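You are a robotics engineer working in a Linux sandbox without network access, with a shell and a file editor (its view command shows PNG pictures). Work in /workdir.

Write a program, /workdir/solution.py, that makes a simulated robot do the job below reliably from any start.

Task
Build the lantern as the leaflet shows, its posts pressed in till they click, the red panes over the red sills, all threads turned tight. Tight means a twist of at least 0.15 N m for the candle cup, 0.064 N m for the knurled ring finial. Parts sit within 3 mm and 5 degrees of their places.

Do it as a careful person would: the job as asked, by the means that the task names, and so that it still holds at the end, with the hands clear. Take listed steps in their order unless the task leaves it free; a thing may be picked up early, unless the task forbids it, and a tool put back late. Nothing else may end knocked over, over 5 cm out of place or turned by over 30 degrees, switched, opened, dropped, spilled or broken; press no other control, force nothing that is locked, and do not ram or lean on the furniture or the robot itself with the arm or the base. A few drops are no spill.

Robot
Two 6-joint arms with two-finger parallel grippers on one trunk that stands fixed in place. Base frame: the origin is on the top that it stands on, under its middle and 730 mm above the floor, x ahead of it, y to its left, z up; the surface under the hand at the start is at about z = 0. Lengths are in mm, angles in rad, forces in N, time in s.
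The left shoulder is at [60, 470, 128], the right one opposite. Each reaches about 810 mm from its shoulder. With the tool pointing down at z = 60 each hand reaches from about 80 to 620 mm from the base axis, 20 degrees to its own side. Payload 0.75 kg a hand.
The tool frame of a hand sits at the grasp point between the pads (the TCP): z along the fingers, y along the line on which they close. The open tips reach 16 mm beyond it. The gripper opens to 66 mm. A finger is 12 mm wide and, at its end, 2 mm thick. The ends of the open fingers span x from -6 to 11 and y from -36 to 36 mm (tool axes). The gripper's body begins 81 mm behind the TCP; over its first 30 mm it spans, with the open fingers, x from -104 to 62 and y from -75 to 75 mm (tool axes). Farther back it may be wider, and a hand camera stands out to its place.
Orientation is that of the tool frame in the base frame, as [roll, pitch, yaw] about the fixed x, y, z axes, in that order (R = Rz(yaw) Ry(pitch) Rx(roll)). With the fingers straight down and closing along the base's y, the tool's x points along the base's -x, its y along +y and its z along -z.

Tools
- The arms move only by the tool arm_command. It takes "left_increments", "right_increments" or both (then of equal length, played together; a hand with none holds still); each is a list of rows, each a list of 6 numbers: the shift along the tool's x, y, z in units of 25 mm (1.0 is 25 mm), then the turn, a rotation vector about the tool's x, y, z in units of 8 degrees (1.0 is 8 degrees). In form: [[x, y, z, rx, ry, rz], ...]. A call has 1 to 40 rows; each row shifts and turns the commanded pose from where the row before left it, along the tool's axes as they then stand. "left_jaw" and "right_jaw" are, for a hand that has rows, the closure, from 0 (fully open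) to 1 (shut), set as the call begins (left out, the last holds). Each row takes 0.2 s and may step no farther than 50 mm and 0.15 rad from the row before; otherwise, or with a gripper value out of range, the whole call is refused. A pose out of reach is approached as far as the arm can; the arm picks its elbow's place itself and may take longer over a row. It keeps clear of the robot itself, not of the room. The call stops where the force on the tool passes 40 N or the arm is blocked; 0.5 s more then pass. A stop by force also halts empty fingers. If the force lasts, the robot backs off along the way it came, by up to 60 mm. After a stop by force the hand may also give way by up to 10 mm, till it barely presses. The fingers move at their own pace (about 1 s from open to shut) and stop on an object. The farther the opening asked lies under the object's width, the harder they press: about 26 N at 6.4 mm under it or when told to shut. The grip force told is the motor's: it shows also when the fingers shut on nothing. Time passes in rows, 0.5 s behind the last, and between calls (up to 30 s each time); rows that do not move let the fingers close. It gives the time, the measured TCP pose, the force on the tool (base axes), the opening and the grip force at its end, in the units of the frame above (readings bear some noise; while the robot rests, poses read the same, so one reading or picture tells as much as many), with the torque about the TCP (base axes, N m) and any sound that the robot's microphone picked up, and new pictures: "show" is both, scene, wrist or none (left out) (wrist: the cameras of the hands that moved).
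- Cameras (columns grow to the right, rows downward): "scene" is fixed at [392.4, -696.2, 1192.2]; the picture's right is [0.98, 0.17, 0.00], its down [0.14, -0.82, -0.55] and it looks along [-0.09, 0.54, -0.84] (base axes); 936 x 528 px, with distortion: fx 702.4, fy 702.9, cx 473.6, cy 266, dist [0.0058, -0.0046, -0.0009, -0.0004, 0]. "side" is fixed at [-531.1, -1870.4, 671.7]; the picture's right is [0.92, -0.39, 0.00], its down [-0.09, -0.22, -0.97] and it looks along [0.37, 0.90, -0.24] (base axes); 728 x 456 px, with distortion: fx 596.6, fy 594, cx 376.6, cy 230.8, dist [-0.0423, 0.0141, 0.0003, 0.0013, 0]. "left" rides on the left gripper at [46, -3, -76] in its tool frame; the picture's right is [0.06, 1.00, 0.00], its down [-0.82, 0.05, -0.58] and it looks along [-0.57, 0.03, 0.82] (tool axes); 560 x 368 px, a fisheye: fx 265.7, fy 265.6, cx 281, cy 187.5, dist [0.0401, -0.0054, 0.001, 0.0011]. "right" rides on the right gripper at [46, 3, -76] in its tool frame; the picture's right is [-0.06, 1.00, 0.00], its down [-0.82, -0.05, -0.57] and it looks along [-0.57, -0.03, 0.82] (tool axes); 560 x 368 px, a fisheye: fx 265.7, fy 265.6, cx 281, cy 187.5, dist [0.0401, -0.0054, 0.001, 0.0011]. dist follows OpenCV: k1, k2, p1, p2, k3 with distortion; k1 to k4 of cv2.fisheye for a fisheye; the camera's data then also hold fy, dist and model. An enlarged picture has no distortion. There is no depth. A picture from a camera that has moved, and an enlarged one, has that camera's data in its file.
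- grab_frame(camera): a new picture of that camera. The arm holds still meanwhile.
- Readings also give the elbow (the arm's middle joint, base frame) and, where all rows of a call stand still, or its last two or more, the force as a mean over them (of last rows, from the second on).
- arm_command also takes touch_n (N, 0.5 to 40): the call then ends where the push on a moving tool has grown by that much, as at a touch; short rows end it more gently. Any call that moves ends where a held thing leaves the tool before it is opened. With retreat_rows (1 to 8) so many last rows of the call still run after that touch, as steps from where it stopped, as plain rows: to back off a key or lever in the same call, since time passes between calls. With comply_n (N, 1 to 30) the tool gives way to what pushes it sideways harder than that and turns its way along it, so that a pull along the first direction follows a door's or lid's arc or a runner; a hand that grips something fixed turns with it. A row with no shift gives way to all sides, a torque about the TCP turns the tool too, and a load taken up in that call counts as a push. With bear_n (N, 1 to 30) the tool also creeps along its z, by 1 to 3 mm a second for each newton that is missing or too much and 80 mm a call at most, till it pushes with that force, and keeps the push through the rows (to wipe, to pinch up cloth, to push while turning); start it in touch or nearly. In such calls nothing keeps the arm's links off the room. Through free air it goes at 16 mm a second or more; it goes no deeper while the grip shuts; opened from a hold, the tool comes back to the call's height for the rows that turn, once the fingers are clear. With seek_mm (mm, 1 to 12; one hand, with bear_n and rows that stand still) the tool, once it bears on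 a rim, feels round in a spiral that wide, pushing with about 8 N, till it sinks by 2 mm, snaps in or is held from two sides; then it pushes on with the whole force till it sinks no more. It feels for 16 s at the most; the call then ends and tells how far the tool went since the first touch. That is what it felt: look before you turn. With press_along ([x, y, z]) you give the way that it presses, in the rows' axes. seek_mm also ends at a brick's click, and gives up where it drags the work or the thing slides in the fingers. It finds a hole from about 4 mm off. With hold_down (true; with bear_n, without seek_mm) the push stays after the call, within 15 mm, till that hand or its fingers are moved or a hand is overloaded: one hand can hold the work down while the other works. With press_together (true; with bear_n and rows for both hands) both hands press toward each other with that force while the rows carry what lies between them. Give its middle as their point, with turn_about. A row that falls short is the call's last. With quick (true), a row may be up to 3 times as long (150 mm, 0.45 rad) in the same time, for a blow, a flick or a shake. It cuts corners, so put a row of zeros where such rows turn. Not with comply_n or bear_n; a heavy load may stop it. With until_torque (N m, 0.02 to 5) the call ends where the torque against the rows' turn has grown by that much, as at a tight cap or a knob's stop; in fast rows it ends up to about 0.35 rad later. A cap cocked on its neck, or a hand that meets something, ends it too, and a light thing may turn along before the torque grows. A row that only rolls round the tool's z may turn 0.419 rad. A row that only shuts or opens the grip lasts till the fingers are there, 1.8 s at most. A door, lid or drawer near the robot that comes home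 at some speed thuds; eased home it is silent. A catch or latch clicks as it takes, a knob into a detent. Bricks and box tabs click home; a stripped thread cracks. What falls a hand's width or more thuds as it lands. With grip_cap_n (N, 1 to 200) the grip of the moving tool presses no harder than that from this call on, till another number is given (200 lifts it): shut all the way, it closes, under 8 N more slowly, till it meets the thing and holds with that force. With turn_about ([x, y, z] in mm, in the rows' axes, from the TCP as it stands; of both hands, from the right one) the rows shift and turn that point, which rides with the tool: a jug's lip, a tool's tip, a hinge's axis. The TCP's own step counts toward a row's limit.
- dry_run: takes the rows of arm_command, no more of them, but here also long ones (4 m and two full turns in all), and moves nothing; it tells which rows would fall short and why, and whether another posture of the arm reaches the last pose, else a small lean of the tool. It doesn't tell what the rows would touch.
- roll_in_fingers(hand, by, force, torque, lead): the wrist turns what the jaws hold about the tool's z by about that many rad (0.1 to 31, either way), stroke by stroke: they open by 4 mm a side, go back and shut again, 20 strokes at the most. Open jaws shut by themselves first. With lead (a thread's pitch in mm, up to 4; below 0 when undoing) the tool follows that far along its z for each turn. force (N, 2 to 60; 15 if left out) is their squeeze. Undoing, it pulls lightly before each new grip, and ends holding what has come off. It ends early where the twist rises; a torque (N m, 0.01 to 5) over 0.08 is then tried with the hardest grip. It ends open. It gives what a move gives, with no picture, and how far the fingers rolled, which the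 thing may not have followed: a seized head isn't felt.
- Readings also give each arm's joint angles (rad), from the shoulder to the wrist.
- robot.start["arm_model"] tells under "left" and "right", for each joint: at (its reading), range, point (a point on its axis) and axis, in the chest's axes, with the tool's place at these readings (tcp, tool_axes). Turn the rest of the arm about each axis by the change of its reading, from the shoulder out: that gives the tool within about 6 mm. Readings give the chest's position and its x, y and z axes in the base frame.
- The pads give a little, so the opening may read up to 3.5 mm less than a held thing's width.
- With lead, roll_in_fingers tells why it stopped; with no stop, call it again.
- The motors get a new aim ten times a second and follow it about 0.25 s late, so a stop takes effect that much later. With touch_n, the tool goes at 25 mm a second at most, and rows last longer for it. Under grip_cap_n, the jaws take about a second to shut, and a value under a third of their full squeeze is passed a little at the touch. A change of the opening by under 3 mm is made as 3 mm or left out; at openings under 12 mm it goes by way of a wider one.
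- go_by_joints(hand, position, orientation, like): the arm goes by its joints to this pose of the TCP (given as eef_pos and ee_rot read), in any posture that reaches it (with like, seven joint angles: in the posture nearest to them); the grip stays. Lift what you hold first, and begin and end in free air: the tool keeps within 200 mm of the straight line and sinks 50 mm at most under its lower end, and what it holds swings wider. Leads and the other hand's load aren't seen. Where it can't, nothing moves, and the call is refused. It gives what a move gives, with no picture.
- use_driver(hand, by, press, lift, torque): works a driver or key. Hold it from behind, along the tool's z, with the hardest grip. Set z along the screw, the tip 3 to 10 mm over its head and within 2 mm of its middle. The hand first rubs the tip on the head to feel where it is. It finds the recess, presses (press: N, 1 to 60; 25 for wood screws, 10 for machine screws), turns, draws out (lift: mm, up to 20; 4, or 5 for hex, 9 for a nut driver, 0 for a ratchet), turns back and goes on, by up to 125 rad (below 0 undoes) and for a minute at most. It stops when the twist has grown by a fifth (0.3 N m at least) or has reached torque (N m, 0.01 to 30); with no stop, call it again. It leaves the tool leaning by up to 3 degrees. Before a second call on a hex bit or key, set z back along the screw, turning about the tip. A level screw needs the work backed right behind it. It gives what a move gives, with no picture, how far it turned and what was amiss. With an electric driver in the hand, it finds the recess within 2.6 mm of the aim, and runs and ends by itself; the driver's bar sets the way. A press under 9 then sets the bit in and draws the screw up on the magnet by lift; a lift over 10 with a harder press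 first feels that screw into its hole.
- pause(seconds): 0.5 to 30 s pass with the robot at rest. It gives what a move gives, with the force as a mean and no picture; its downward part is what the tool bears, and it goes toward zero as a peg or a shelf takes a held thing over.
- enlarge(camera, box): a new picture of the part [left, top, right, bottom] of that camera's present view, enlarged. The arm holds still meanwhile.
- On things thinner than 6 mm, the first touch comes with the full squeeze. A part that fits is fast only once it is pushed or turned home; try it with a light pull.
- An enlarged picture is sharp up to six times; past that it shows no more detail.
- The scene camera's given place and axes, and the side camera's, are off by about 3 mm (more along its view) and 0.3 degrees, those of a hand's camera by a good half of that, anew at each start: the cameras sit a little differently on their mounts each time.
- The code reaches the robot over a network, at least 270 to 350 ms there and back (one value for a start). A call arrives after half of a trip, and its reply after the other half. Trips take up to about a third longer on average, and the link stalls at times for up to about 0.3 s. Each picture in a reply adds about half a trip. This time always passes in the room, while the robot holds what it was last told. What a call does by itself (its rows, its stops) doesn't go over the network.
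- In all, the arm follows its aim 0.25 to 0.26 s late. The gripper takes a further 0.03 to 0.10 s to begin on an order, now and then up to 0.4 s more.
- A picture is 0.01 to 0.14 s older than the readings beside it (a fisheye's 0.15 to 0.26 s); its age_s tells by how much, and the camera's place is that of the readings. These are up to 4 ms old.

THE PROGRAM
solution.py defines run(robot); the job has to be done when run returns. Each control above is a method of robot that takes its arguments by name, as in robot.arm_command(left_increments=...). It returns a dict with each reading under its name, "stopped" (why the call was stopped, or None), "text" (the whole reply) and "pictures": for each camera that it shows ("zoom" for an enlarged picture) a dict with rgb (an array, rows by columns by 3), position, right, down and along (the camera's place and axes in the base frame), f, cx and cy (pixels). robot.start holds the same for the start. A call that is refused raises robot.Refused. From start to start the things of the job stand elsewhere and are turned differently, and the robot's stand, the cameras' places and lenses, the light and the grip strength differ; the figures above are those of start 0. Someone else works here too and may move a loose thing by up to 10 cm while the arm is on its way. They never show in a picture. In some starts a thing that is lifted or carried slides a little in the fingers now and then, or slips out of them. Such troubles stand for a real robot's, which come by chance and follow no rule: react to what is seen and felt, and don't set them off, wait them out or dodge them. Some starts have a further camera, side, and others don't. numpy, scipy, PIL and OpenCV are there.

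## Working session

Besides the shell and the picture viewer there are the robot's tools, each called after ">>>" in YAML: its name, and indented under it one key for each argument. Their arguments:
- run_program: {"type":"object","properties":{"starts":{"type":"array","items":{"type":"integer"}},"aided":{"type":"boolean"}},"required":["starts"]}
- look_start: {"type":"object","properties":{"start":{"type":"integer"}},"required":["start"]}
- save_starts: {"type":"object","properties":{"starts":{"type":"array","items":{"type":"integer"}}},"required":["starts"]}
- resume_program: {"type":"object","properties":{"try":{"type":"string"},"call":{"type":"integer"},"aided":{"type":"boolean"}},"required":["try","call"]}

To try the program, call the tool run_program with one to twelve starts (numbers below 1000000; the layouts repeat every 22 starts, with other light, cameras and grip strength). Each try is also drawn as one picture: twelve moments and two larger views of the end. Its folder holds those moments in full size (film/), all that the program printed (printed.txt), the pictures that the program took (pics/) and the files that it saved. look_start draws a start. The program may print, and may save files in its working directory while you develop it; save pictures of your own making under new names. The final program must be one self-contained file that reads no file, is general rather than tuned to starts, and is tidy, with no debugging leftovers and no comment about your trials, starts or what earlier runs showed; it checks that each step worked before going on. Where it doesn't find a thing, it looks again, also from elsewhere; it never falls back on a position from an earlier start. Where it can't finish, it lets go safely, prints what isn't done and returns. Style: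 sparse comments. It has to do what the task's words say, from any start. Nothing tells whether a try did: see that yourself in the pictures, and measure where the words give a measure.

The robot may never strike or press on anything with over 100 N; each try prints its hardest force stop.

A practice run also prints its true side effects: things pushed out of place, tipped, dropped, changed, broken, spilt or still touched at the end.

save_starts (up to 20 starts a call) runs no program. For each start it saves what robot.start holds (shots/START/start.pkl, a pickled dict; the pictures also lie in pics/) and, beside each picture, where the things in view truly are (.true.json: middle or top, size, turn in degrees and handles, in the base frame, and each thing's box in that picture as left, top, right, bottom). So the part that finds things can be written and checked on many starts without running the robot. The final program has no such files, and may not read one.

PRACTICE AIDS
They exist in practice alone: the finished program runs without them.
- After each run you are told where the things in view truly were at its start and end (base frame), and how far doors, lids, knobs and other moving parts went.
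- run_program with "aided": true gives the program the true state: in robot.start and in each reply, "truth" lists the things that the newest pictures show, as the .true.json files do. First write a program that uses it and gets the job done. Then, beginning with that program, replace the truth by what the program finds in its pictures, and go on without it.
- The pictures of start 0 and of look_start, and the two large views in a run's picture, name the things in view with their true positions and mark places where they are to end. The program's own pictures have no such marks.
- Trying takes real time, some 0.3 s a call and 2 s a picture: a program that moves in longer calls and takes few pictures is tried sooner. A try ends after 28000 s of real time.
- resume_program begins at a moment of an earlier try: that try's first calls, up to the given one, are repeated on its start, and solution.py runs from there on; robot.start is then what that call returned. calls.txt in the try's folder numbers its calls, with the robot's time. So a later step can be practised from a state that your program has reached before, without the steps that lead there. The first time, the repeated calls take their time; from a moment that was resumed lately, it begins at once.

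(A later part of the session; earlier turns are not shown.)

```bash
cd /workdir && cat src/g_bench.py src/h_find.py
```

```text
# ---------------------------------------------------------------- the bench: what stands where, and ways round it

FAR, UNSEEN_HEIGHT = 45.0, 135.0
ROOM = blocks_shape(500, ((-900, 900), (-900, 900), (-80, -BOARD_TOP)), ((400, 500), (-900, 900), (-20, 1000)),
                    ((315, 400), (-900, 310), (290, 400)), ((-900, 900), (580, 680), (-20, 1000)),
                    ((-900, -192), (536, 600), (332, 384)),
                    [(x, y, z) for x, z in ((176, -10), (325, 262), (380, 262), (380, -10)) for y in (-235, 235)])
MAST = blocks_shape(500, np.vstack([polygon(58, 8), polygon(58, 8, 110), polygon(40, 8, 700, at=(-60, 0, 0))]))
PEDESTAL = blocks_shape(500, np.vstack([polygon(108, 8, z) for z in (0, 20)]), ((-205, -70), (-50, 50), (0, 70)),
                        np.vstack([polygon(66, 8, z) for z in (0, 165)]))
# Balls (x, y, z, r) on a hand and at its arm's foot, which the robot keeps apart by its own readings.
HAND_GUARD, FOOT_GUARD = (np.vstack([balls, np.multiply(balls, [1, -1, 1, 1])]) for balls in (
    [(0, 34, -30, 42), (-3, 34, -83, 58), (42, 13, -120, 46), (-84, 41, -123, 17)], [(36, 24, 54, 65), (-19, 31, 57, 72)]))
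SIGHT = polar(1, -17 * DEG)[[1, 2, 0]]


class Thing:
    """firm: it may serve as a landmark; sunk: how deep it stands in a rack; last: where it was lost; home: where it was taken."""

    def __init__(self, name, shape, T=None, kind=None, firm=False, sunk=0.0):
        self.name, self.shape, self.T, self.kind, self.firm, self.sunk = name, shape, T, kind, firm, sunk
        self.placed, self.last, self.home = False, None, None

    def lose(self):
        self.T, self.last, self.firm = None, self.centre, False

    @property
    def figure(self):
        """Its shape without what depends on how far it has been screwed."""
        return KNURL if self.shape is FINIAL else self.shape

    @property
    def spin(self):
        """The covariance of a roll about its own axis that may have gone unseen."""
        return self.kind.spin * (self.kind is not POSTS or self.T[2, 2] < 0.9)

    @property
    def centre(self):
        return apply(self.T, self.shape.middle)

    @property
    def corners(self):
        return apply(self.T, self.shape.corners)


def kit_at(T):
    """The board with the things that have set places on it."""
    things = [Thing('board', BOARD, T, firm=True), Thing('base', BASE, T @ pose(rz(30 * DEG)), firm=True)]
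    things += [Thing('post', POST, T @ pose(rz(30 * DEG), (x, y, 0)), POSTS, True, POST_RACK[4]) for x, y in POST_HOLES]
    return things + [Thing('pane', PANE, T @ pose(ry(-1.5 * DEG), (x, y, 0)), PANES, False, PANE_RACK[4]) for x, y in PANE_SLOTS]


def models(things):
    return [(t.shape, t.T) for t in things]


def find_kit(view):
    """Where the board lies."""
    starts = shift(grid((300, 400), (-70, 40, 150), [BOARD_TOP]))
    fits = [Fit(view, models(kit_at(T)), T, (40, 40, 3, 0.004, 0.004, 0.12), effort=0) for T in starts]
    T = max(fits, key=lambda fit: fit.score).T
    return Fit(view, models(kit_at(T)), T, (6, 6, 5, 0.005, 0.005, 0.015)).T


def fit_widely(view, things, frame, sigma, wider, others, enough):
    """A fit within sigma or, if that is poor and this clearly better, one within a wider spread."""
    fit = Fit(view, things, frame, sigma, others)
    if fit.count > 15 and fit.score < enough:
        wide = Fit(view, things, frame, wider, others)
        return wide if wide.proof > 0.35 and wide.score + wide.proof > fit.score + fit.proof + 0.12 else fit
    return fit


def strain(Q, slack=0.0):
    """How awkward each posture is; endless where it passes the joints' limits by more than slack."""
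    room = np.minimum(Q - JOINT_LOW, JOINT_HIGH - Q)
    cost = 30 * (np.maximum(0.3 - room, 0) ** 2).sum(-1) + 0.6 * Q[..., 3] ** 2 + 0.3 * Q[..., 5] ** 2
    return np.where(room.min(-1) > -slack, cost, np.inf)


def cheapest(bounds, price, most=np.inf):
    """The lowest price and its index; prices are dear to work out, and none lies under its bound."""
    best = most, None
    for i in np.argsort(bounds):
        if bounds[i] >= best[0]:
            break
        cost = price(i)
        best = (cost, i) if cost < best[0] else best
    return best


def arc(a, b):
    return norm((b - a) * [400, 500, 350, 120, 200, 80])


class Bench:
    def __init__(self, robot):
        self.robot, self.things, self.heard = robot, [], set()
        self.arms = [Arm(robot, name, self.heard) for name in ('left', 'right')]
        self.random = np.random.default_rng(0)

    def other(self, arm):
        return self.arms[arm is self.arms[0]]

    def free_arm(self, at):
        """The arm to look at a place with."""
        arm = self.arms[int(at[1] < 0)]
        return self.other(arm) if arm.held else arm

    def standing(self, but=()):
        """All things whose place is known; those in a hand go with it."""
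        for arm in self.arms:
            if arm.held:
                arm.held.T = arm.tool() @ arm.hold
        return [t for t in self.things if t.T is not None and t not in but]

    # ------------------------------------------------------------ looking

    def picture(self, arm, points=None):
        """A picture from a hand, enlarged round some points if they are given."""
        arm.lens.T = arm.tool() @ arm.camera_on_tool()
        if points is None:
            view = View(self.robot.grab_frame(camera=arm.name)['pictures'][arm.name])
        else:
            view = View(self.robot.enlarge(camera=arm.name, box=arm.lens.box(points))['pictures']['zoom'])
        view.T, view.arm = arm.lens.T, arm
        view.blockers = [(s, inv(view.T) @ T, 1.5) for s, T in arm.parts()[3:] + self.other(arm).parts()]
        return view

    def look(self, arm, points=None, marks=None):
        """A picture whose camera has been placed by the things that stand firm in it."""
        view = self.picture(arm, points)
        marks = marks or [t for t in self.standing() if t.firm]
        frame, spread, others = shift(arm.tool()[:3, 3]), 1.5 * arm.spread(), models(self.standing(marks))
        fit = fit_widely(view, models(marks), frame, spread, 2 * spread, others, 0.6 if points is None else 0.75)
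        view.placed = fit.sound and fit.count > 40
        view.cov = carry(fit.cov if view.placed else spread, frame, np.eye(4))
        if view.placed:
            view.T = inv(fit.M) @ view.T
            arm.learn(view.T, fit.info)
        return view

    def vantage(self, arm, points, distance=220, rise=60 * DEG, company=None, shun=(), doubt=np.eye(3)):
        """Takes a hand's camera to where it sees these points well, if it is not at such a place already.

        It avoids looking from the side of the places in shun, or along a direction in which doubt passes 1."""
        centre = points.mean(0)
        yaw, lean, far = grid(np.arange(-90, 91, 15) * DEG, np.arange(-60, 91, 15) * DEG, (0.85, 1, 1.25, 1.6)).T
        T = pose(down(yaw + heading(centre - arm.chain.shoulder), lean), centre)
        Q = np.vstack([arm.q, arm.solve(T @ shift(-arm.mount[:3, 3] - distance * far[:, None] * SIGHT))])
        eyes = apply(arm.tool(Q), arm.mount[:3, 3])
        sight = unit(centre - eyes)
        bounds = strain(Q) + 3 * np.abs(np.log(norm(centre - eyes) / distance)) + arc(arm.q, Q) / 400
        bounds += 10 * (np.arcsin(-sight[:, 2]) - rise) ** 2
        bounds += sum(8 * np.maximum(np.abs(sight @ unit(centre - eye)) - 0.6, 0) for eye in shun)
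        bounds -= 3 * np.log(np.minimum((sight @ np.linalg.inv(doubt) * sight).sum(1), 1))
        if any(t.T is None for t in self.things):
            bounds[arm.tool(Q)[:, 2, 3] < UNSEEN_HEIGHT] = np.inf
        bounds[0] += -1 if sight[0] @ arm.tool()[:3, :3] @ SIGHT > np.cos(13 * DEG) else np.inf
        screens = self.other(arm).parts() + models(t for t in self.standing() if norm(t.centre - centre) > 1)

        def price(i):
            if self.clearance(arm, Q[i], company=company).min() < (16 if i == 0 else 22):
                return np.inf
            hidden = [s.hides(apply(inv(U), eyes[i]), apply(inv(U), points), -1) for s, U in screens]
            return bounds[i] - 5 * np.log(1 - 0.98 * np.any(hidden, 0).mean())

        best = cheapest(bounds, price)[1]
        if best is None:
            raise Trouble('no place to look from')
        if best:
            self.travel(arm, Q[best], jaw=None if arm.held else JAW)

    # ------------------------------------------------------------ keeping clear

    def clearance(self, arm, Q, opening=None, but=(), company=None, laden=True):
        """The room round the arm at each set of joint angles; company stands in for the other arm."""
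        Q, other = np.reshape(Q, (-1, 6)), self.other(arm)
        parts = arm.parts(Q, opening) + ([(arm.held.shape, arm.tool(Q) @ arm.hold)] if arm.held and laden else [])
        P = np.concatenate([apply(T, shape.points) for shape, T in parts], 1)
        berth = np.repeat([12, 10, 5, 0, 0, 0][:len(parts)], [len(shape.points) for shape, T in parts])
        hand = berth < 10
        least = UPPER_ARM.distance(apply(inv(parts[0][1]), P[:, hand]).reshape(-1, 3), FAR).reshape(len(Q), -1).min(1)
        apart = norm(apply(inv(arm.foot) @ arm.chain.fk(Q), HAND_GUARD[:, :3])[:, :, None] - FOOT_GUARD[:, :3])
        least = np.minimum(least, 0.7 * (apart - HAND_GUARD[:, 3:] - FOOT_GUARD[:, 3]).min((1, 2)))
        obstacles = models(self.standing([*but, arm.held, other.held])) + [(ROOM, self.things[0].T), (MAST, np.eye(4))]
        obstacles += [(PEDESTAL, a.foot) for a in self.arms]
        for shape, T in obstacles + (other.bulk() if company is None else company):
            near = norm(P - apply(T, shape.middle)) < norm(shape.high - shape.middle) + FAR
            near &= hand | (shape is not PEDESTAL)
            if near.any():
                d = np.full(near.shape, 2 * FAR)
                d[near] = shape.distance(apply(inv(T), P[near]), FAR + 12)
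                least = np.minimum(least, (d - berth).min(1))
        return np.minimum(least, FAR)

    def route(self, arm, goal, opening=None, margin=20):
        """A path of joint angles from here to the goal that keeps clear of everything, or None."""
        ends = np.array([arm.q, goal])
        openings = {arm.opening, arm.opening if opening is None else opening}

        def room(Q):
            return np.min([self.clearance(arm, Q, o) for o in openings], 0)

        tips, tight = arm.tool(ends)[:, :3, 3], room(ends)

        def free(a, b):
            Q = np.linspace(a, b, int(arc(a, b) / 16) + 2)
            for part in (Q[2::5], Q):
                needed = (tight - 1.5 + 0.15 * norm(arm.tool(part)[:, None, :3, 3] - tips)).min(1)
                if len(part) and (room(part) < np.minimum(margin, needed)).any():
                    return False
            return True

        if free(*ends):
            return [goal]
        trees = [[[ends[0]]], [[ends[1]]]]
        for attempt in range(160):
            tree, rest = trees[attempt % 2], trees[1 - attempt % 2]
            branch = tree[self.random.integers(len(tree))] if attempt > 20 else tree[0]
            wide = min(1.0, attempt // 2 / 20)
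            rise = shift(EZ * self.random.uniform(40, 110)) @ arm.tool(branch[-1])
            via = arm.solve(rise) + wide * self.random.normal(size=6) * [0.25, 0.15, 0.25, 0.2, 0.3, 0.4]
            via = np.clip(via, JOINT_LOW, JOINT_HIGH)
            if free(branch[-1], via):
                tree.append(branch + [via])
                for other in sorted(rest, key=lambda b: arc(b[-1], via))[:3]:
                    if free(via, other[-1]):
                        path = tree[-1] + other[::-1]
                        return (path[::-1] if attempt % 2 else path)[1:]

    def travel(self, arm, goal, jaw=None, insist=True):
        """Takes an arm through free air to these joint angles; the other one makes way if it has to."""
        other = self.other(arm)
        arm.bias = np.eye(4)
        path = self.route(arm, goal, jaw)
        if path is None and insist:
            self.park(other)
            path = self.route(arm, goal, jaw)
        path = path or self.route(arm, goal, jaw, 8)
        if path is None:
            raise Trouble('no clear way for the %s arm' % arm.name)
        arm.follow(path, jaw=jaw)

    def park(self, arm):
        at = np.array([350, np.sign(arm.chain.shoulder[1]) * 340, 270])
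        goal = arm.solve(pose(down(heading(at - arm.chain.shoulder), 15 * DEG), at))
        if arc(arm.q, goal) > 40:
            self.travel(arm, goal, insist=False)

    def make_way(self, arm, Q):
        """Parks the other arm if it is where this one is going to be."""
        other = self.other(arm)
        if self.clearance(other, other.q, company=[p for q in Q for p in arm.bulk(q)]).min() < 16:
            self.park(other)


# ---------------------------------------------------------------- finding loose parts

CELL = 90.0
CELLS = grid(np.arange(30, 650, CELL), np.arange(-585, 650, CELL), [18])
LOOKOUTS = np.array([(440, 420, 0), (250, 440, 0), (170, 290, 0), (200, 70, 0), (170, -120, 0), (190, -350, 0),
                     (420, -330, 0), (400, -60, 0), (400, 140, 0), (420, 560, 0), (300, -520, 0), (60, 100, 0)], float)


def slide_scores(view, shape, T, slides, spread):
    """How well a shape's outline fits, in its poorer directions above all, at each of many shifts."""
    size = norm(shape.high - shape.low) * view.scale(T[:3, 3])
    P, D, weight = outline(view, shape, T, (), max(3, size / 16), bare=True)
    uv, _, normal = normals(view, P, D)
    slant = heading(normal)
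    slopes = np.array([view.project(P + e) - view.project(P - e) for e in (EX, EY)], np.float32) / 2
    u, v = np.moveaxis((uv + 0.5).astype(np.float32) + np.tensordot(slides[:, :2].astype(np.float32), slopes, 1), -1, 0)
    u, v = np.clip(u, 0, view.size[0] - 1).astype(int), np.clip(v, 0, view.size[1] - 1).astype(int)
    met = edge_maps(view, spread)[np.round(slant * 8 / np.pi).astype(int) % 8, v, u] / 100
    sectors = weight[:, None] * np.cos(slant[:, None] - around(4) / 2) ** 8
    return np.sqrt(np.maximum(met @ (sectors / (sectors.sum(0) + 1)), 0)).mean(1) ** 2


class Finder(Bench):
    def ground(self, p):
        """The height of what a thing at p would lie on."""
        at, tiers = apply(inv(self.things[0].T), p)[..., :2], ((0, 0, *BOARD.high[:2], BOARD_TOP), POST_RACK, PANE_RACK)
        return sum(height * (np.abs(at - [x, y]) < [dx, dy]).all(-1) for x, y, dx, dy, height in tiers)

    def screens(self, but=()):
        """All known solids that may stand between a camera and the table."""
        fixed = [(ROOM, self.things[0].T), (MAST, np.eye(4))] + [(PEDESTAL, a.foot) for a in self.arms]
        return models(self.standing(but)) + fixed

    def in_sight(self, view, P, but=()):
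        eye = view.T[:3, 3]
        seen = view.inside(view.project(P), 6) & (unit(P - eye) @ view.T[:3, 2] > 0.4) & (norm(P - eye) < 560)
        for shape, T in self.screens(but) + [(s, view.T @ U) for s, U, _ in view.blockers]:
            if seen.any():
                seen[seen] = ~shape.hides(apply(inv(T), eye), apply(inv(T), P[seen]), 0)
        return seen

    def lying_way(self, thing, R, at, ground):
        """The pose in which a thing rests, turned by R, with its middle over a point."""
        return pose(R, np.r_[(at - R @ thing.shape.middle)[:2], ground - (thing.shape.corners @ R[2]).min()])

    def guesses(self, view, thing, places=CELLS, width=CELL):
        """Fits of a thing in a picture, within squares round some places; the best first."""
        shape, found = thing.shape, []
        size = norm(shape.high - shape.low)
        for at in places:
            step = max(size / 40, 2.2 / view.scale(at))
            slides = grid(*[np.arange(-width / 2, width / 2, step)] * 2, [0])
            slides = slides[self.in_sight(view, at + slides, [thing])]
            spread = next((s for s in (2.5, 4, 6) if step * view.scale(at) < s), 10)
            for ground in np.unique(self.ground(at + slides)):
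                some = slides[self.ground(at + slides) == ground]
                for R in thing.kind.rests:
                    T = self.lying_way(thing, R, at, ground)
                    scores = slide_scores(view, shape, T, some, spread)
                    found.append((scores.max(), shift(some[scores.argmax()]) @ T))
        fits, others = [], self.screens([thing])
        for _, T in sorted(found, key=lambda f: -f[0])[:60]:
            frame, cov = T @ shift(shape.middle), covariance((3, 3, 3, 0.1, 0.1, 0.12)) + thing.kind.spin
            if len(fits) < 12 and sum(norm(f.frame[:3, 3] - frame[:3, 3]) < size / 2 for f in fits) < 4:
                fits.append(Fit(view, [(shape, T)], frame, cov, others, effort=0))
        return sorted((f for f in fits if f.count > 15), key=lambda f: -f.proof)

    def closer(self, arm, thing, T):
        """The best fit of a thing near pose T in an enlarged picture."""
        at = apply(T, thing.shape.middle)
        view = self.picture(arm, at + np.vstack([1.3 * (apply(T, thing.shape.corners) - at), polygon(40, 8)]))
        return next(iter(self.guesses(view, thing, [at], 30)), None)

    def hunches(self, arm, view, thing):
        """Likely finds of a thing in a hand's picture that also stand up in enlarged ones."""
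        tried, found = [], []
        for guess in self.guesses(view, thing):
            at = apply(guess.T, thing.shape.middle)
            if guess.proof > 0.33 and len(tried) < 2 and all(norm(at - p) > 20 for p in tried):
                tried.append(at)
                fit = self.closer(arm, thing, guess.T)
                if fit and fit.proof > 0.4:
                    found.append((thing, fit))
        return found

    def confirm(self, arm, thing, hunch):
        """Accepts a find if it is borne out from another side."""
        corners = apply(hunch.T, thing.shape.corners)
        if any(t.kind and norm(t.centre - corners.mean(0)) < 25 for t in self.standing()):
            return
        self.vantage(arm, corners, 240, 55 * DEG, shun=[hunch.view.T[:3, 3]])
        self.look(arm)
        fit = self.closer(arm, thing, hunch.T)
        if fit and fit.proof > max(0.4, 0.94 - hunch.proof):
            thing.T, thing.sunk = fit.T, 0.0

    def search(self, things, near=None):
        """Looks over the table from one place after another till these things are found."""
        lookouts = LOOKOUTS if near is None else np.vstack([near * [1, 1, 0], LOOKOUTS[np.argsort(norm(LOOKOUTS - near))]])
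        for rise in (75 * DEG, 50 * DEG):
            for at in lookouts:
                missing = [thing for thing in things if thing.T is None]
                if not missing:
                    return
                arm = self.free_arm(at)
                with suppress(Trouble):
                    self.vantage(arm, polygon(60, 8, 20, at=at), 290, rise)
                    view = self.look(arm)
                    hunches = [hunch for thing in missing for hunch in self.hunches(arm, view, thing)]
                    for thing, hunch in sorted(hunches, key=lambda h: -h[1].proof):
                        if thing.T is None:
                            self.confirm(arm, thing, hunch)
```

```bash
cd /workdir && cat src/i_hands.py
```

```text
# ---------------------------------------------------------------- taking and placing

STANDOFF, LIFT, HOVER, THIN = 45.0, 24.0, 14.0, 5.0
GAPES = 18, 13, 8
SLIP = np.array([2.5, 1, 2.5, 0.015, 0.045, 0.015])


def spare(width, more=GAPES[0]):
    return min(width + more, JAW)


class Seat:
    """Where a part belongs on its carrier, in any of some poses.

    Coming down, the part meets it at height depth, is caught below height entry, and is let go at height drop or lower."""

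    def __init__(self, carrier, local, depth=0.0, entry=0.0, width=20.0, within=1.0, drop=0.0, threaded=False):
        self.carrier, self.local, self.width, self.within = carrier, local, width, within
        self.depth, self.entry, self.drop, self.rise = depth, entry, drop, depth + HOVER - drop
        self.final, self.threaded, self.part, self.tight = carrier.placed, threaded, None, False

    @property
    def poses(self):
        return self.carrier.T @ self.local

    def mouth(self, more=0.0):
        """Points round the place where the part goes in."""
        r = self.width + more
        return self.poses[0][:3, 3] + np.vstack([polygon(r, 6, self.depth + z) for z in (1 - 0.4 * more, 0.5 * r + 10)])

    def error(self, T):
        """How far pose T is from the nearest of the seat's; a round part may be turned any way."""
        errors = gap(self.poses, T)
        return errors[norm(errors[:, 3:]).argmin()] * [1, 1, 1, 1, 1, len(self.local) <= 6]

    def nearest(self, T):
        return moved(T, -self.error(T))

    def has_caught(self, T):
        error = self.error(T)
        return error[2] < self.entry and norm(error[:2]) < 4 and norm(error[3:]) < 8 * DEG


class Hands(Finder):
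    def lantern(self):
        return [t for t in self.things if t.placed]

    def stations(self, arm, tools, rise, slack=0.0):
        """Joint angles for coming in along the fingers, gripping and lifting, and how awkward they are."""
        Q = arm.solve(np.stack([tools @ shift(-EZ * d) for d in (STANDOFF, STANDOFF / 2, 0)]
                               + [shift(EZ * h) @ tools for h in (rise / 2, rise)], -3))
        smooth = np.abs(np.diff(Q, axis=-2)).max((-1, -2)) < 0.7
        return Q, np.where(smooth, strain(Q, slack).max(-1), np.inf)

    def best_turn(self, arm, thing, tools, width, rise, least=0.5, slack=0.0):
        (Q, bounds), opening = self.stations(arm, tools, rise, slack), spare(width, GAPES[-1])

        def price(i):
            room = self.clearance(arm, Q[i, 2], opening, [thing], [], False)[0]
            if room > least:
                room = min(room, self.clearance(arm, Q[i], opening, [thing], [], False).min())
            return bounds[i] + 30 / (room - least + 2) if room > least else np.inf
        return cheapest(bounds, price)

    def gape(self, arm, Q, thing, width):
        """The opening that leaves the fingers most room, between a thing and what lies round it."""
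        def room(opening):
            return min((opening - width) / 2, self.clearance(arm, Q, opening, [thing], [], False).min() + 4)
        return max((spare(width, more) for more in GAPES), key=lambda opening: room(opening) + 0.05 * opening)

    def plan(self, thing, seat, most=UNFIT):
        """The cost of the arm and grip that best serve a thing both where it lies and at a seat, and that choice."""
        kind, choices = thing.kind, []
        lowered = shift(EZ * seat.drop) @ seat.poses
        for arm in self.arms:
            for G, width, cost in kind.grips:
                cost = cost if seat.final else min(0.3 * cost, 2)
                if cost < UNFIT:
                    ends = (thing.T @ kind.turns @ G, width, thing.sunk + LIFT), (lowered @ G, width, seat.rise)
                    bound = cost + sum(self.stations(arm, e[0], e[2])[1].min() for e in ends)
                    choices.append([bound, cost, arm, G, width, ends])

        def price(i):
            _, cost, arm, G, width, ends = choices[i]
            there, turn = self.best_turn(arm, thing, *ends[0])
            choices[i][3] = None if turn is None else kind.turns[turn] @ G
            return np.inf if turn is None else cost + there + self.best_turn(arm, thing, *ends[1])[0]

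        cost, best = cheapest([c[0] for c in choices], price, most)
        return cost, best is not None and choices[best][2:5]

    def refit(self, thing, view, sigma, shape=None):
        frame = shift(thing.centre)
        cov = covariance(sigma) + carry(thing.spin, thing.T, frame) * (not shape)
        return Fit(view, [(shape or thing.shape, thing.T)], frame, cov, models(self.standing([thing])))

    def approach(self, thing, arm, G, width):
        """Brings the open fingers close before a thing, measuring it on the way; gives the grip as it then lies."""
        Q = self.stations(arm, thing.T @ G, thing.sunk + LIFT)[0]
        self.make_way(arm, Q)
        self.travel(arm, Q[0], jaw=self.gape(arm, Q[:3], thing, width))
        thing.firm = False
        for back, sigma in ((STANDOFF, 4), (18, 1.5)):
            if back < STANDOFF:
                arm.slide(thing.T @ G @ shift(-EZ * back))
            fit = self.refit(thing, self.look(arm), sigma * np.array([1, 1, 0.7, 0.01, 0.01, 0.02]))
            if not fit.sound and (width > THIN or fit.score < 0.5):
                thing.lose()
                raise Trouble('the %s is not where it was' % thing.name)
            roll = rotvec(thing.T[:3, :3].T @ fit.T[:3, :3])[2] * thing.spin.any()
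            thing.T, G = fit.T, pose(rz(-roll)) @ G
            if norm(gap(arm.tool(), thing.T @ G @ shift(-EZ * back))[:3]) > 4:
                arm.slide(thing.T @ G @ shift(-EZ * back))
        return G

    def take(self, thing, arm, G, width):
        G = self.approach(thing, arm, G, width)
        arm.slide(thing.T @ G, pace=6)
        arm.settle(thing.T @ G, within=(1.5, 1.5, 1.5 * DEG), tries=3)
        arm.grip(0)
        if abs(arm.opening - width + 1.5) > 4 or arm.opening < 0.3:
            thing.lose()
            raise Trouble('the fingers missed the %s' % thing.name)
        board = self.things[0]
        thing.home = Seat(board, inv(board.T) @ thing.T @ thing.kind.turns, thing.sunk, thing.sunk - 3, 30)
        miss = gap(np.eye(4), inv(thing.T @ G @ shift(PAD)) @ arm.tool() @ shift(PAD)) * [1, 0, 1, 0, 1, 0]
        arm.held, arm.hold, arm.least_opening = thing, inv(G @ motion(shift(PAD), miss)), max(arm.opening - 5, 0.3)
        arm.first_hold = arm.hold
        arm.slide(shift(EZ * (thing.sunk + LIFT)) @ arm.tool(), pace=8)
        self.inspect(arm)

    def slip(self, arm, share=1.0):
        """The covariance of a slip in the fingers, along the held thing's axes."""
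        return carry(share * SLIP, shift(PAD), arm.hold)

    def gauge(self, arm, view, noise):
        """Corrects the held thing's pose by a picture that may be off by noise; tells whether it was seen."""
        arm.hold_doubt = arm.hold_doubt + arm.held.spin
        others, T, doubt = models(self.standing([arm.held])), arm.held.T, arm.hold_doubt + noise
        fit = fit_widely(view, [(arm.held.shape, T)], T, doubt, doubt + self.slip(arm, 3), others, 0.75)
        if fit.sound:
            gain = np.eye(6) - noise @ fit.prior
            arm.hold = arm.hold @ motion(np.eye(4), gain @ fit.x)
            arm.hold_doubt = gain @ noise + gain @ fit.cov @ gain.T
        return fit.sound

    def inspect(self, arm, marks=None):
        """Measures the held thing afresh in the hand's own picture, unless that shows only its edge."""
        view, arm.hold_doubt = self.look(arm, marks=marks), self.slip(arm)
        if arm.opening > THIN:
            self.gauge(arm, view, covariance(np.repeat([0.3, 0.003], 3)))
        arm.hold_doubt += carry(2 * view.cov, np.eye(4), arm.tool() @ arm.hold) + covariance(np.repeat([1, 0.005], 3))

    def watch(self, arm, seat):
        """Measures the held thing from the other hand, which goes round to a side that settles what is in doubt."""
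        other, T, shun = self.other(arm), arm.tool() @ arm.hold, []
        arm.hold_doubt += covariance(np.repeat([0.25, 0.002], 3))
        doubt = T[:3, :3] @ arm.hold_doubt[:3, :3] @ T[:3, :3].T / (0.7 * seat.within) ** 2
        Q = self.stations(arm, shift(EZ * seat.drop) @ seat.nearest(T) @ inv(arm.hold), seat.rise)[0]
        company = [part for q in (arm.q, *Q[::2]) for part in arm.bulk(q)]
        for attempt in range(3):
            self.vantage(other, seat.mouth(), 190 + seat.width, 30 * DEG, company, shun, doubt)
            view = self.look(other, seat.mouth(35), seat.final and self.lantern())
            shun.append(view.T[:3, 3])
            sight, skew = pose(pointing(T[:3, 3] - shun[-1]), T[:3, 3]), 0.8 / seat.width
            if view.placed and self.gauge(arm, view, carry([0.25, 0.25, 4, skew, skew, 0.002], sight, T)):
                return arm.tool() @ arm.hold
        raise Trouble('the %s cannot be seen at its place' % arm.held.name)

    def bring(self, arm, seat):
        """Takes the held thing over its seat; gives the pose chosen for it."""
        tools = shift(EZ * seat.drop) @ seat.poses @ inv(arm.hold)
        turn = self.best_turn(arm, arm.held, tools, arm.opening, seat.rise, -2, 0.1)[1]
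        if turn is None:
            raise Trouble('the %s cannot be put in as it is held' % arm.held.name)
        Q = self.stations(arm, tools[turn], seat.rise)[0]
        self.make_way(arm, Q)
        self.travel(arm, Q[-1])
        return seat.poses[turn]

    def line_up(self, arm, seat, point):
        """Steers the held thing, by eye, to just over a point that is given from its seat."""
        self.inspect(arm, seat.final and self.lantern())
        for attempt in range(9):
            T, before, lax = self.watch(arm, seat), arm.q, max(attempt / 3, 1)
            if seat.threaded and seat.has_caught(T):
                return
            error, fall = seat.error(T) - np.r_[point, 0, 0, 0], arm.jacobian(arm.hold[:3, 3])[:, 1]
            aside = norm(error[:2] - fall[:2] / fall[2] * error[2])
            if aside > lax * seat.within or not 1 < error[2] < 9.5 or norm(error[3:]) > lax * 1.2 * DEG:
                if error[2] < 0.5:
                    arm.slide(shift(EZ * (5 - error[2])) @ arm.tool(), pace=6)
                goal = shift(point) @ seat.nearest(T) @ inv(arm.hold)
                if error[2] > 11 or aside > 8:
                    arm.slide(shift(EZ * 7) @ goal, pace=6)
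                arm.settle(goal, arm.hold[:3, 3], above=5.5, within=(0.6 * seat.within, 1.8, 0.7 * DEG))
            if arm.q is before and np.linalg.eigvalsh(arm.hold_doubt[:3, :3])[-1] < (lax * seat.within) ** 2:
                return
        raise Trouble('the %s cannot be lined up' % arm.held.name)

    def enters(self, arm, seat):
        """Dips the thing that has been lined up, and tells whether its seat has taken it."""
        funnel = seat.depth - seat.entry
        for excess, tolerance in ((2.5 + 0.35 * funnel, np.inf), (4, seat.within + 0.15 * funnel)):
            error = seat.error(arm.tool() @ arm.hold)
            if error[2] > seat.entry - 0.3 and norm(error[:2]) < tolerance:
                arm.dip(error[2] - seat.entry + excess)
        arm.hold_doubt += self.slip(arm, 0.3)
        T = self.watch(arm, seat)
        if seat.has_caught(T) and seat.entry > 40:
            arm.slide(shift(EZ * (seat.entry - 22)) @ seat.nearest(T) @ inv(arm.hold), pace=5, free=False)
            arm.hold_doubt += self.slip(arm, 0.3)
            T = shift(EZ * 12) @ self.watch(arm, seat)
        return seat.has_caught(T)

    def insert(self, arm, seat):
        """Starts the held thing into its seat; where it sticks, it is raised and tried a little to one side."""
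        error = seat.error(arm.tool() @ arm.hold)
        if norm(error[:2]) > 15 or norm(error[3:]) > 10 * DEG or error[2] > seat.depth + HOVER:
            self.bring(arm, seat)
        for attempt in range(6):
            self.line_up(arm, seat, polar(min(0.4 * attempt, 1.2), 2.4 * attempt, seat.depth))
            hovering = arm.tool()
            with suppress(Trouble):
                if self.enters(arm, seat):
                    return
            arm.slide(hovering, pace=6, free=False)
        raise Trouble('the %s does not go in' % arm.held.name)

    def lower(self, arm, seat):
        """Guides a thing that has entered its seat down, as far as the fingers have room."""
        T = arm.tool() @ arm.hold
        heights = np.linspace(seat.error(T)[2], 0.5, 30)
        tools = shift(EZ * heights[:, None]) @ seat.nearest(T) @ inv(arm.hold)
        room = self.clearance(arm, arm.solve(tools), spare(arm.opening), laden=False)
        last = np.cumprod((room > 2.5) | (heights >= min(seat.drop, heights[0])) | (not seat.drop)).sum() - 1
        if heights[0] - heights[last] > 1.5:
            arm.slide(tools[last], pace=5, free=False)

    def release(self, arm):
        thing = arm.held
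        thing.T, thing.sunk, arm.held = arm.tool() @ arm.hold, 0.0, None
        return thing

    def let_go(self, arm, seat):
        seat.part = self.release(arm)
        seat.part.sunk = seat.depth
        arm.grip(self.gape(arm, arm.q, seat.part, arm.opening))

    def withdraw(self, arm):
        ends = arm.tool() @ shift(np.outer(np.arange(5, STANDOFF + 1, 5), -EZ))
        arm.slide(ends[max(np.cumprod(within_limits(arm.solve(ends), 0.08)).sum() - 1, 0)])

    def set_down(self, arm, seat):
        if seat.depth:
            self.insert(arm, seat)
            self.lower(arm, seat)
        else:
            goal = self.bring(arm, seat)
            for height, pace in ((6, 6), (0, 3)):
                self.inspect(arm)
                arm.slide(shift(EZ * height) @ goal @ inv(arm.hold), pace)
            arm.settle(goal @ inv(arm.hold), within=(2, 1, 2 * DEG), tries=2)
        self.let_go(arm, seat)
        self.withdraw(arm)

    def plan_among(self, things, *job):
        """The plan for a time when these things will be standing."""
        present, self.things = self.things, things
        result = self.plan(*job)
        self.things = present
        return result

    def roomy_spots(self, thing, coming=()):
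        spots = grid(np.arange(120, 500, 30), np.arange(-420, 450, 30), [30])
        solids = [(shape, T) for shape, T in self.screens([thing]) + models(coming) if shape not in (ROOM, BOARD)]
        room = np.min([shape.distance(apply(inv(T), spots), 200) for shape, T in solids], 0)
        rim = polygon(norm(thing.kind.lies[0][:2] @ (thing.shape.high - thing.shape.middle)) + 15, 8)
        level = np.ptp([self.ground(spots + step) for step in rim], axis=0) == 0
        chosen = []
        for spot in spots[np.argsort(norm(spots - [200, 0, 0]) / 8 - np.minimum(room, 110) * level)]:
            if len(chosen) < 6 and all(norm(spot - other) > 55 for other in chosen):
                chosen.append(spot)
        return chosen

    def stop_at(self, thing, at, ways):
        board, poses = self.things[0], [self.lying_way(thing, R, at, self.ground(at)) @ thing.kind.turns for R in ways]
        return Seat(board, inv(board.T) @ np.vstack(poses))

    def lay_out(self, thing, seat, coming=()):
        """Lays a thing down in a roomy place, so that it can be taken in a grip that serves its seat."""
        T, best = thing.T, (UNFIT, None, None)
        for at in self.roomy_spots(thing, coming):
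            for R in thing.kind.lies:
                stop = self.stop_at(thing, at, [R])
                thing.T = stop.poses[0]
                later, choice = self.plan_among([*self.things, *coming], thing, seat, best[0])
                thing.T = T
                if choice:
                    first, choice = self.plan(thing, stop, best[0] - later)
                    best = (first + later, choice, stop) if choice else best
            if best[1]:
                self.take(thing, *best[1])
                return self.set_down(best[1][0], best[2])
        raise Trouble('no way to grip the %s' % thing.name)

    def put_aside(self, arm):
        """Puts the held thing back where it came from, or else on any free spot."""
        thing = arm.held
        for stop in [thing.home] + [self.stop_at(thing, at, thing.kind.lies) for at in self.roomy_spots(thing)]:
            with suppress(Trouble):
                return self.set_down(arm, stop)
            self.free(arm)
            if not arm.held:
                return

    def free(self, arm):
        """After a mishap: finds out whether the hand still holds its part, and backs an empty one away."""
        if arm.held:
            with suppress(Trouble):
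                arm.grip(0)
            arm.least_opening = max(arm.opening - 5, 0.3)
            if arm.opening < 0.3:
                self.release(arm).lose()
            elif arm.opening < THIN:
                arm.hold = arm.first_hold
        if not arm.held and (arm.opening < JAW - 1 or self.clearance(arm, arm.q)[0] < 12):
            with suppress(Trouble):
                arm.grip(spare(arm.opening))
                self.withdraw(arm)
```

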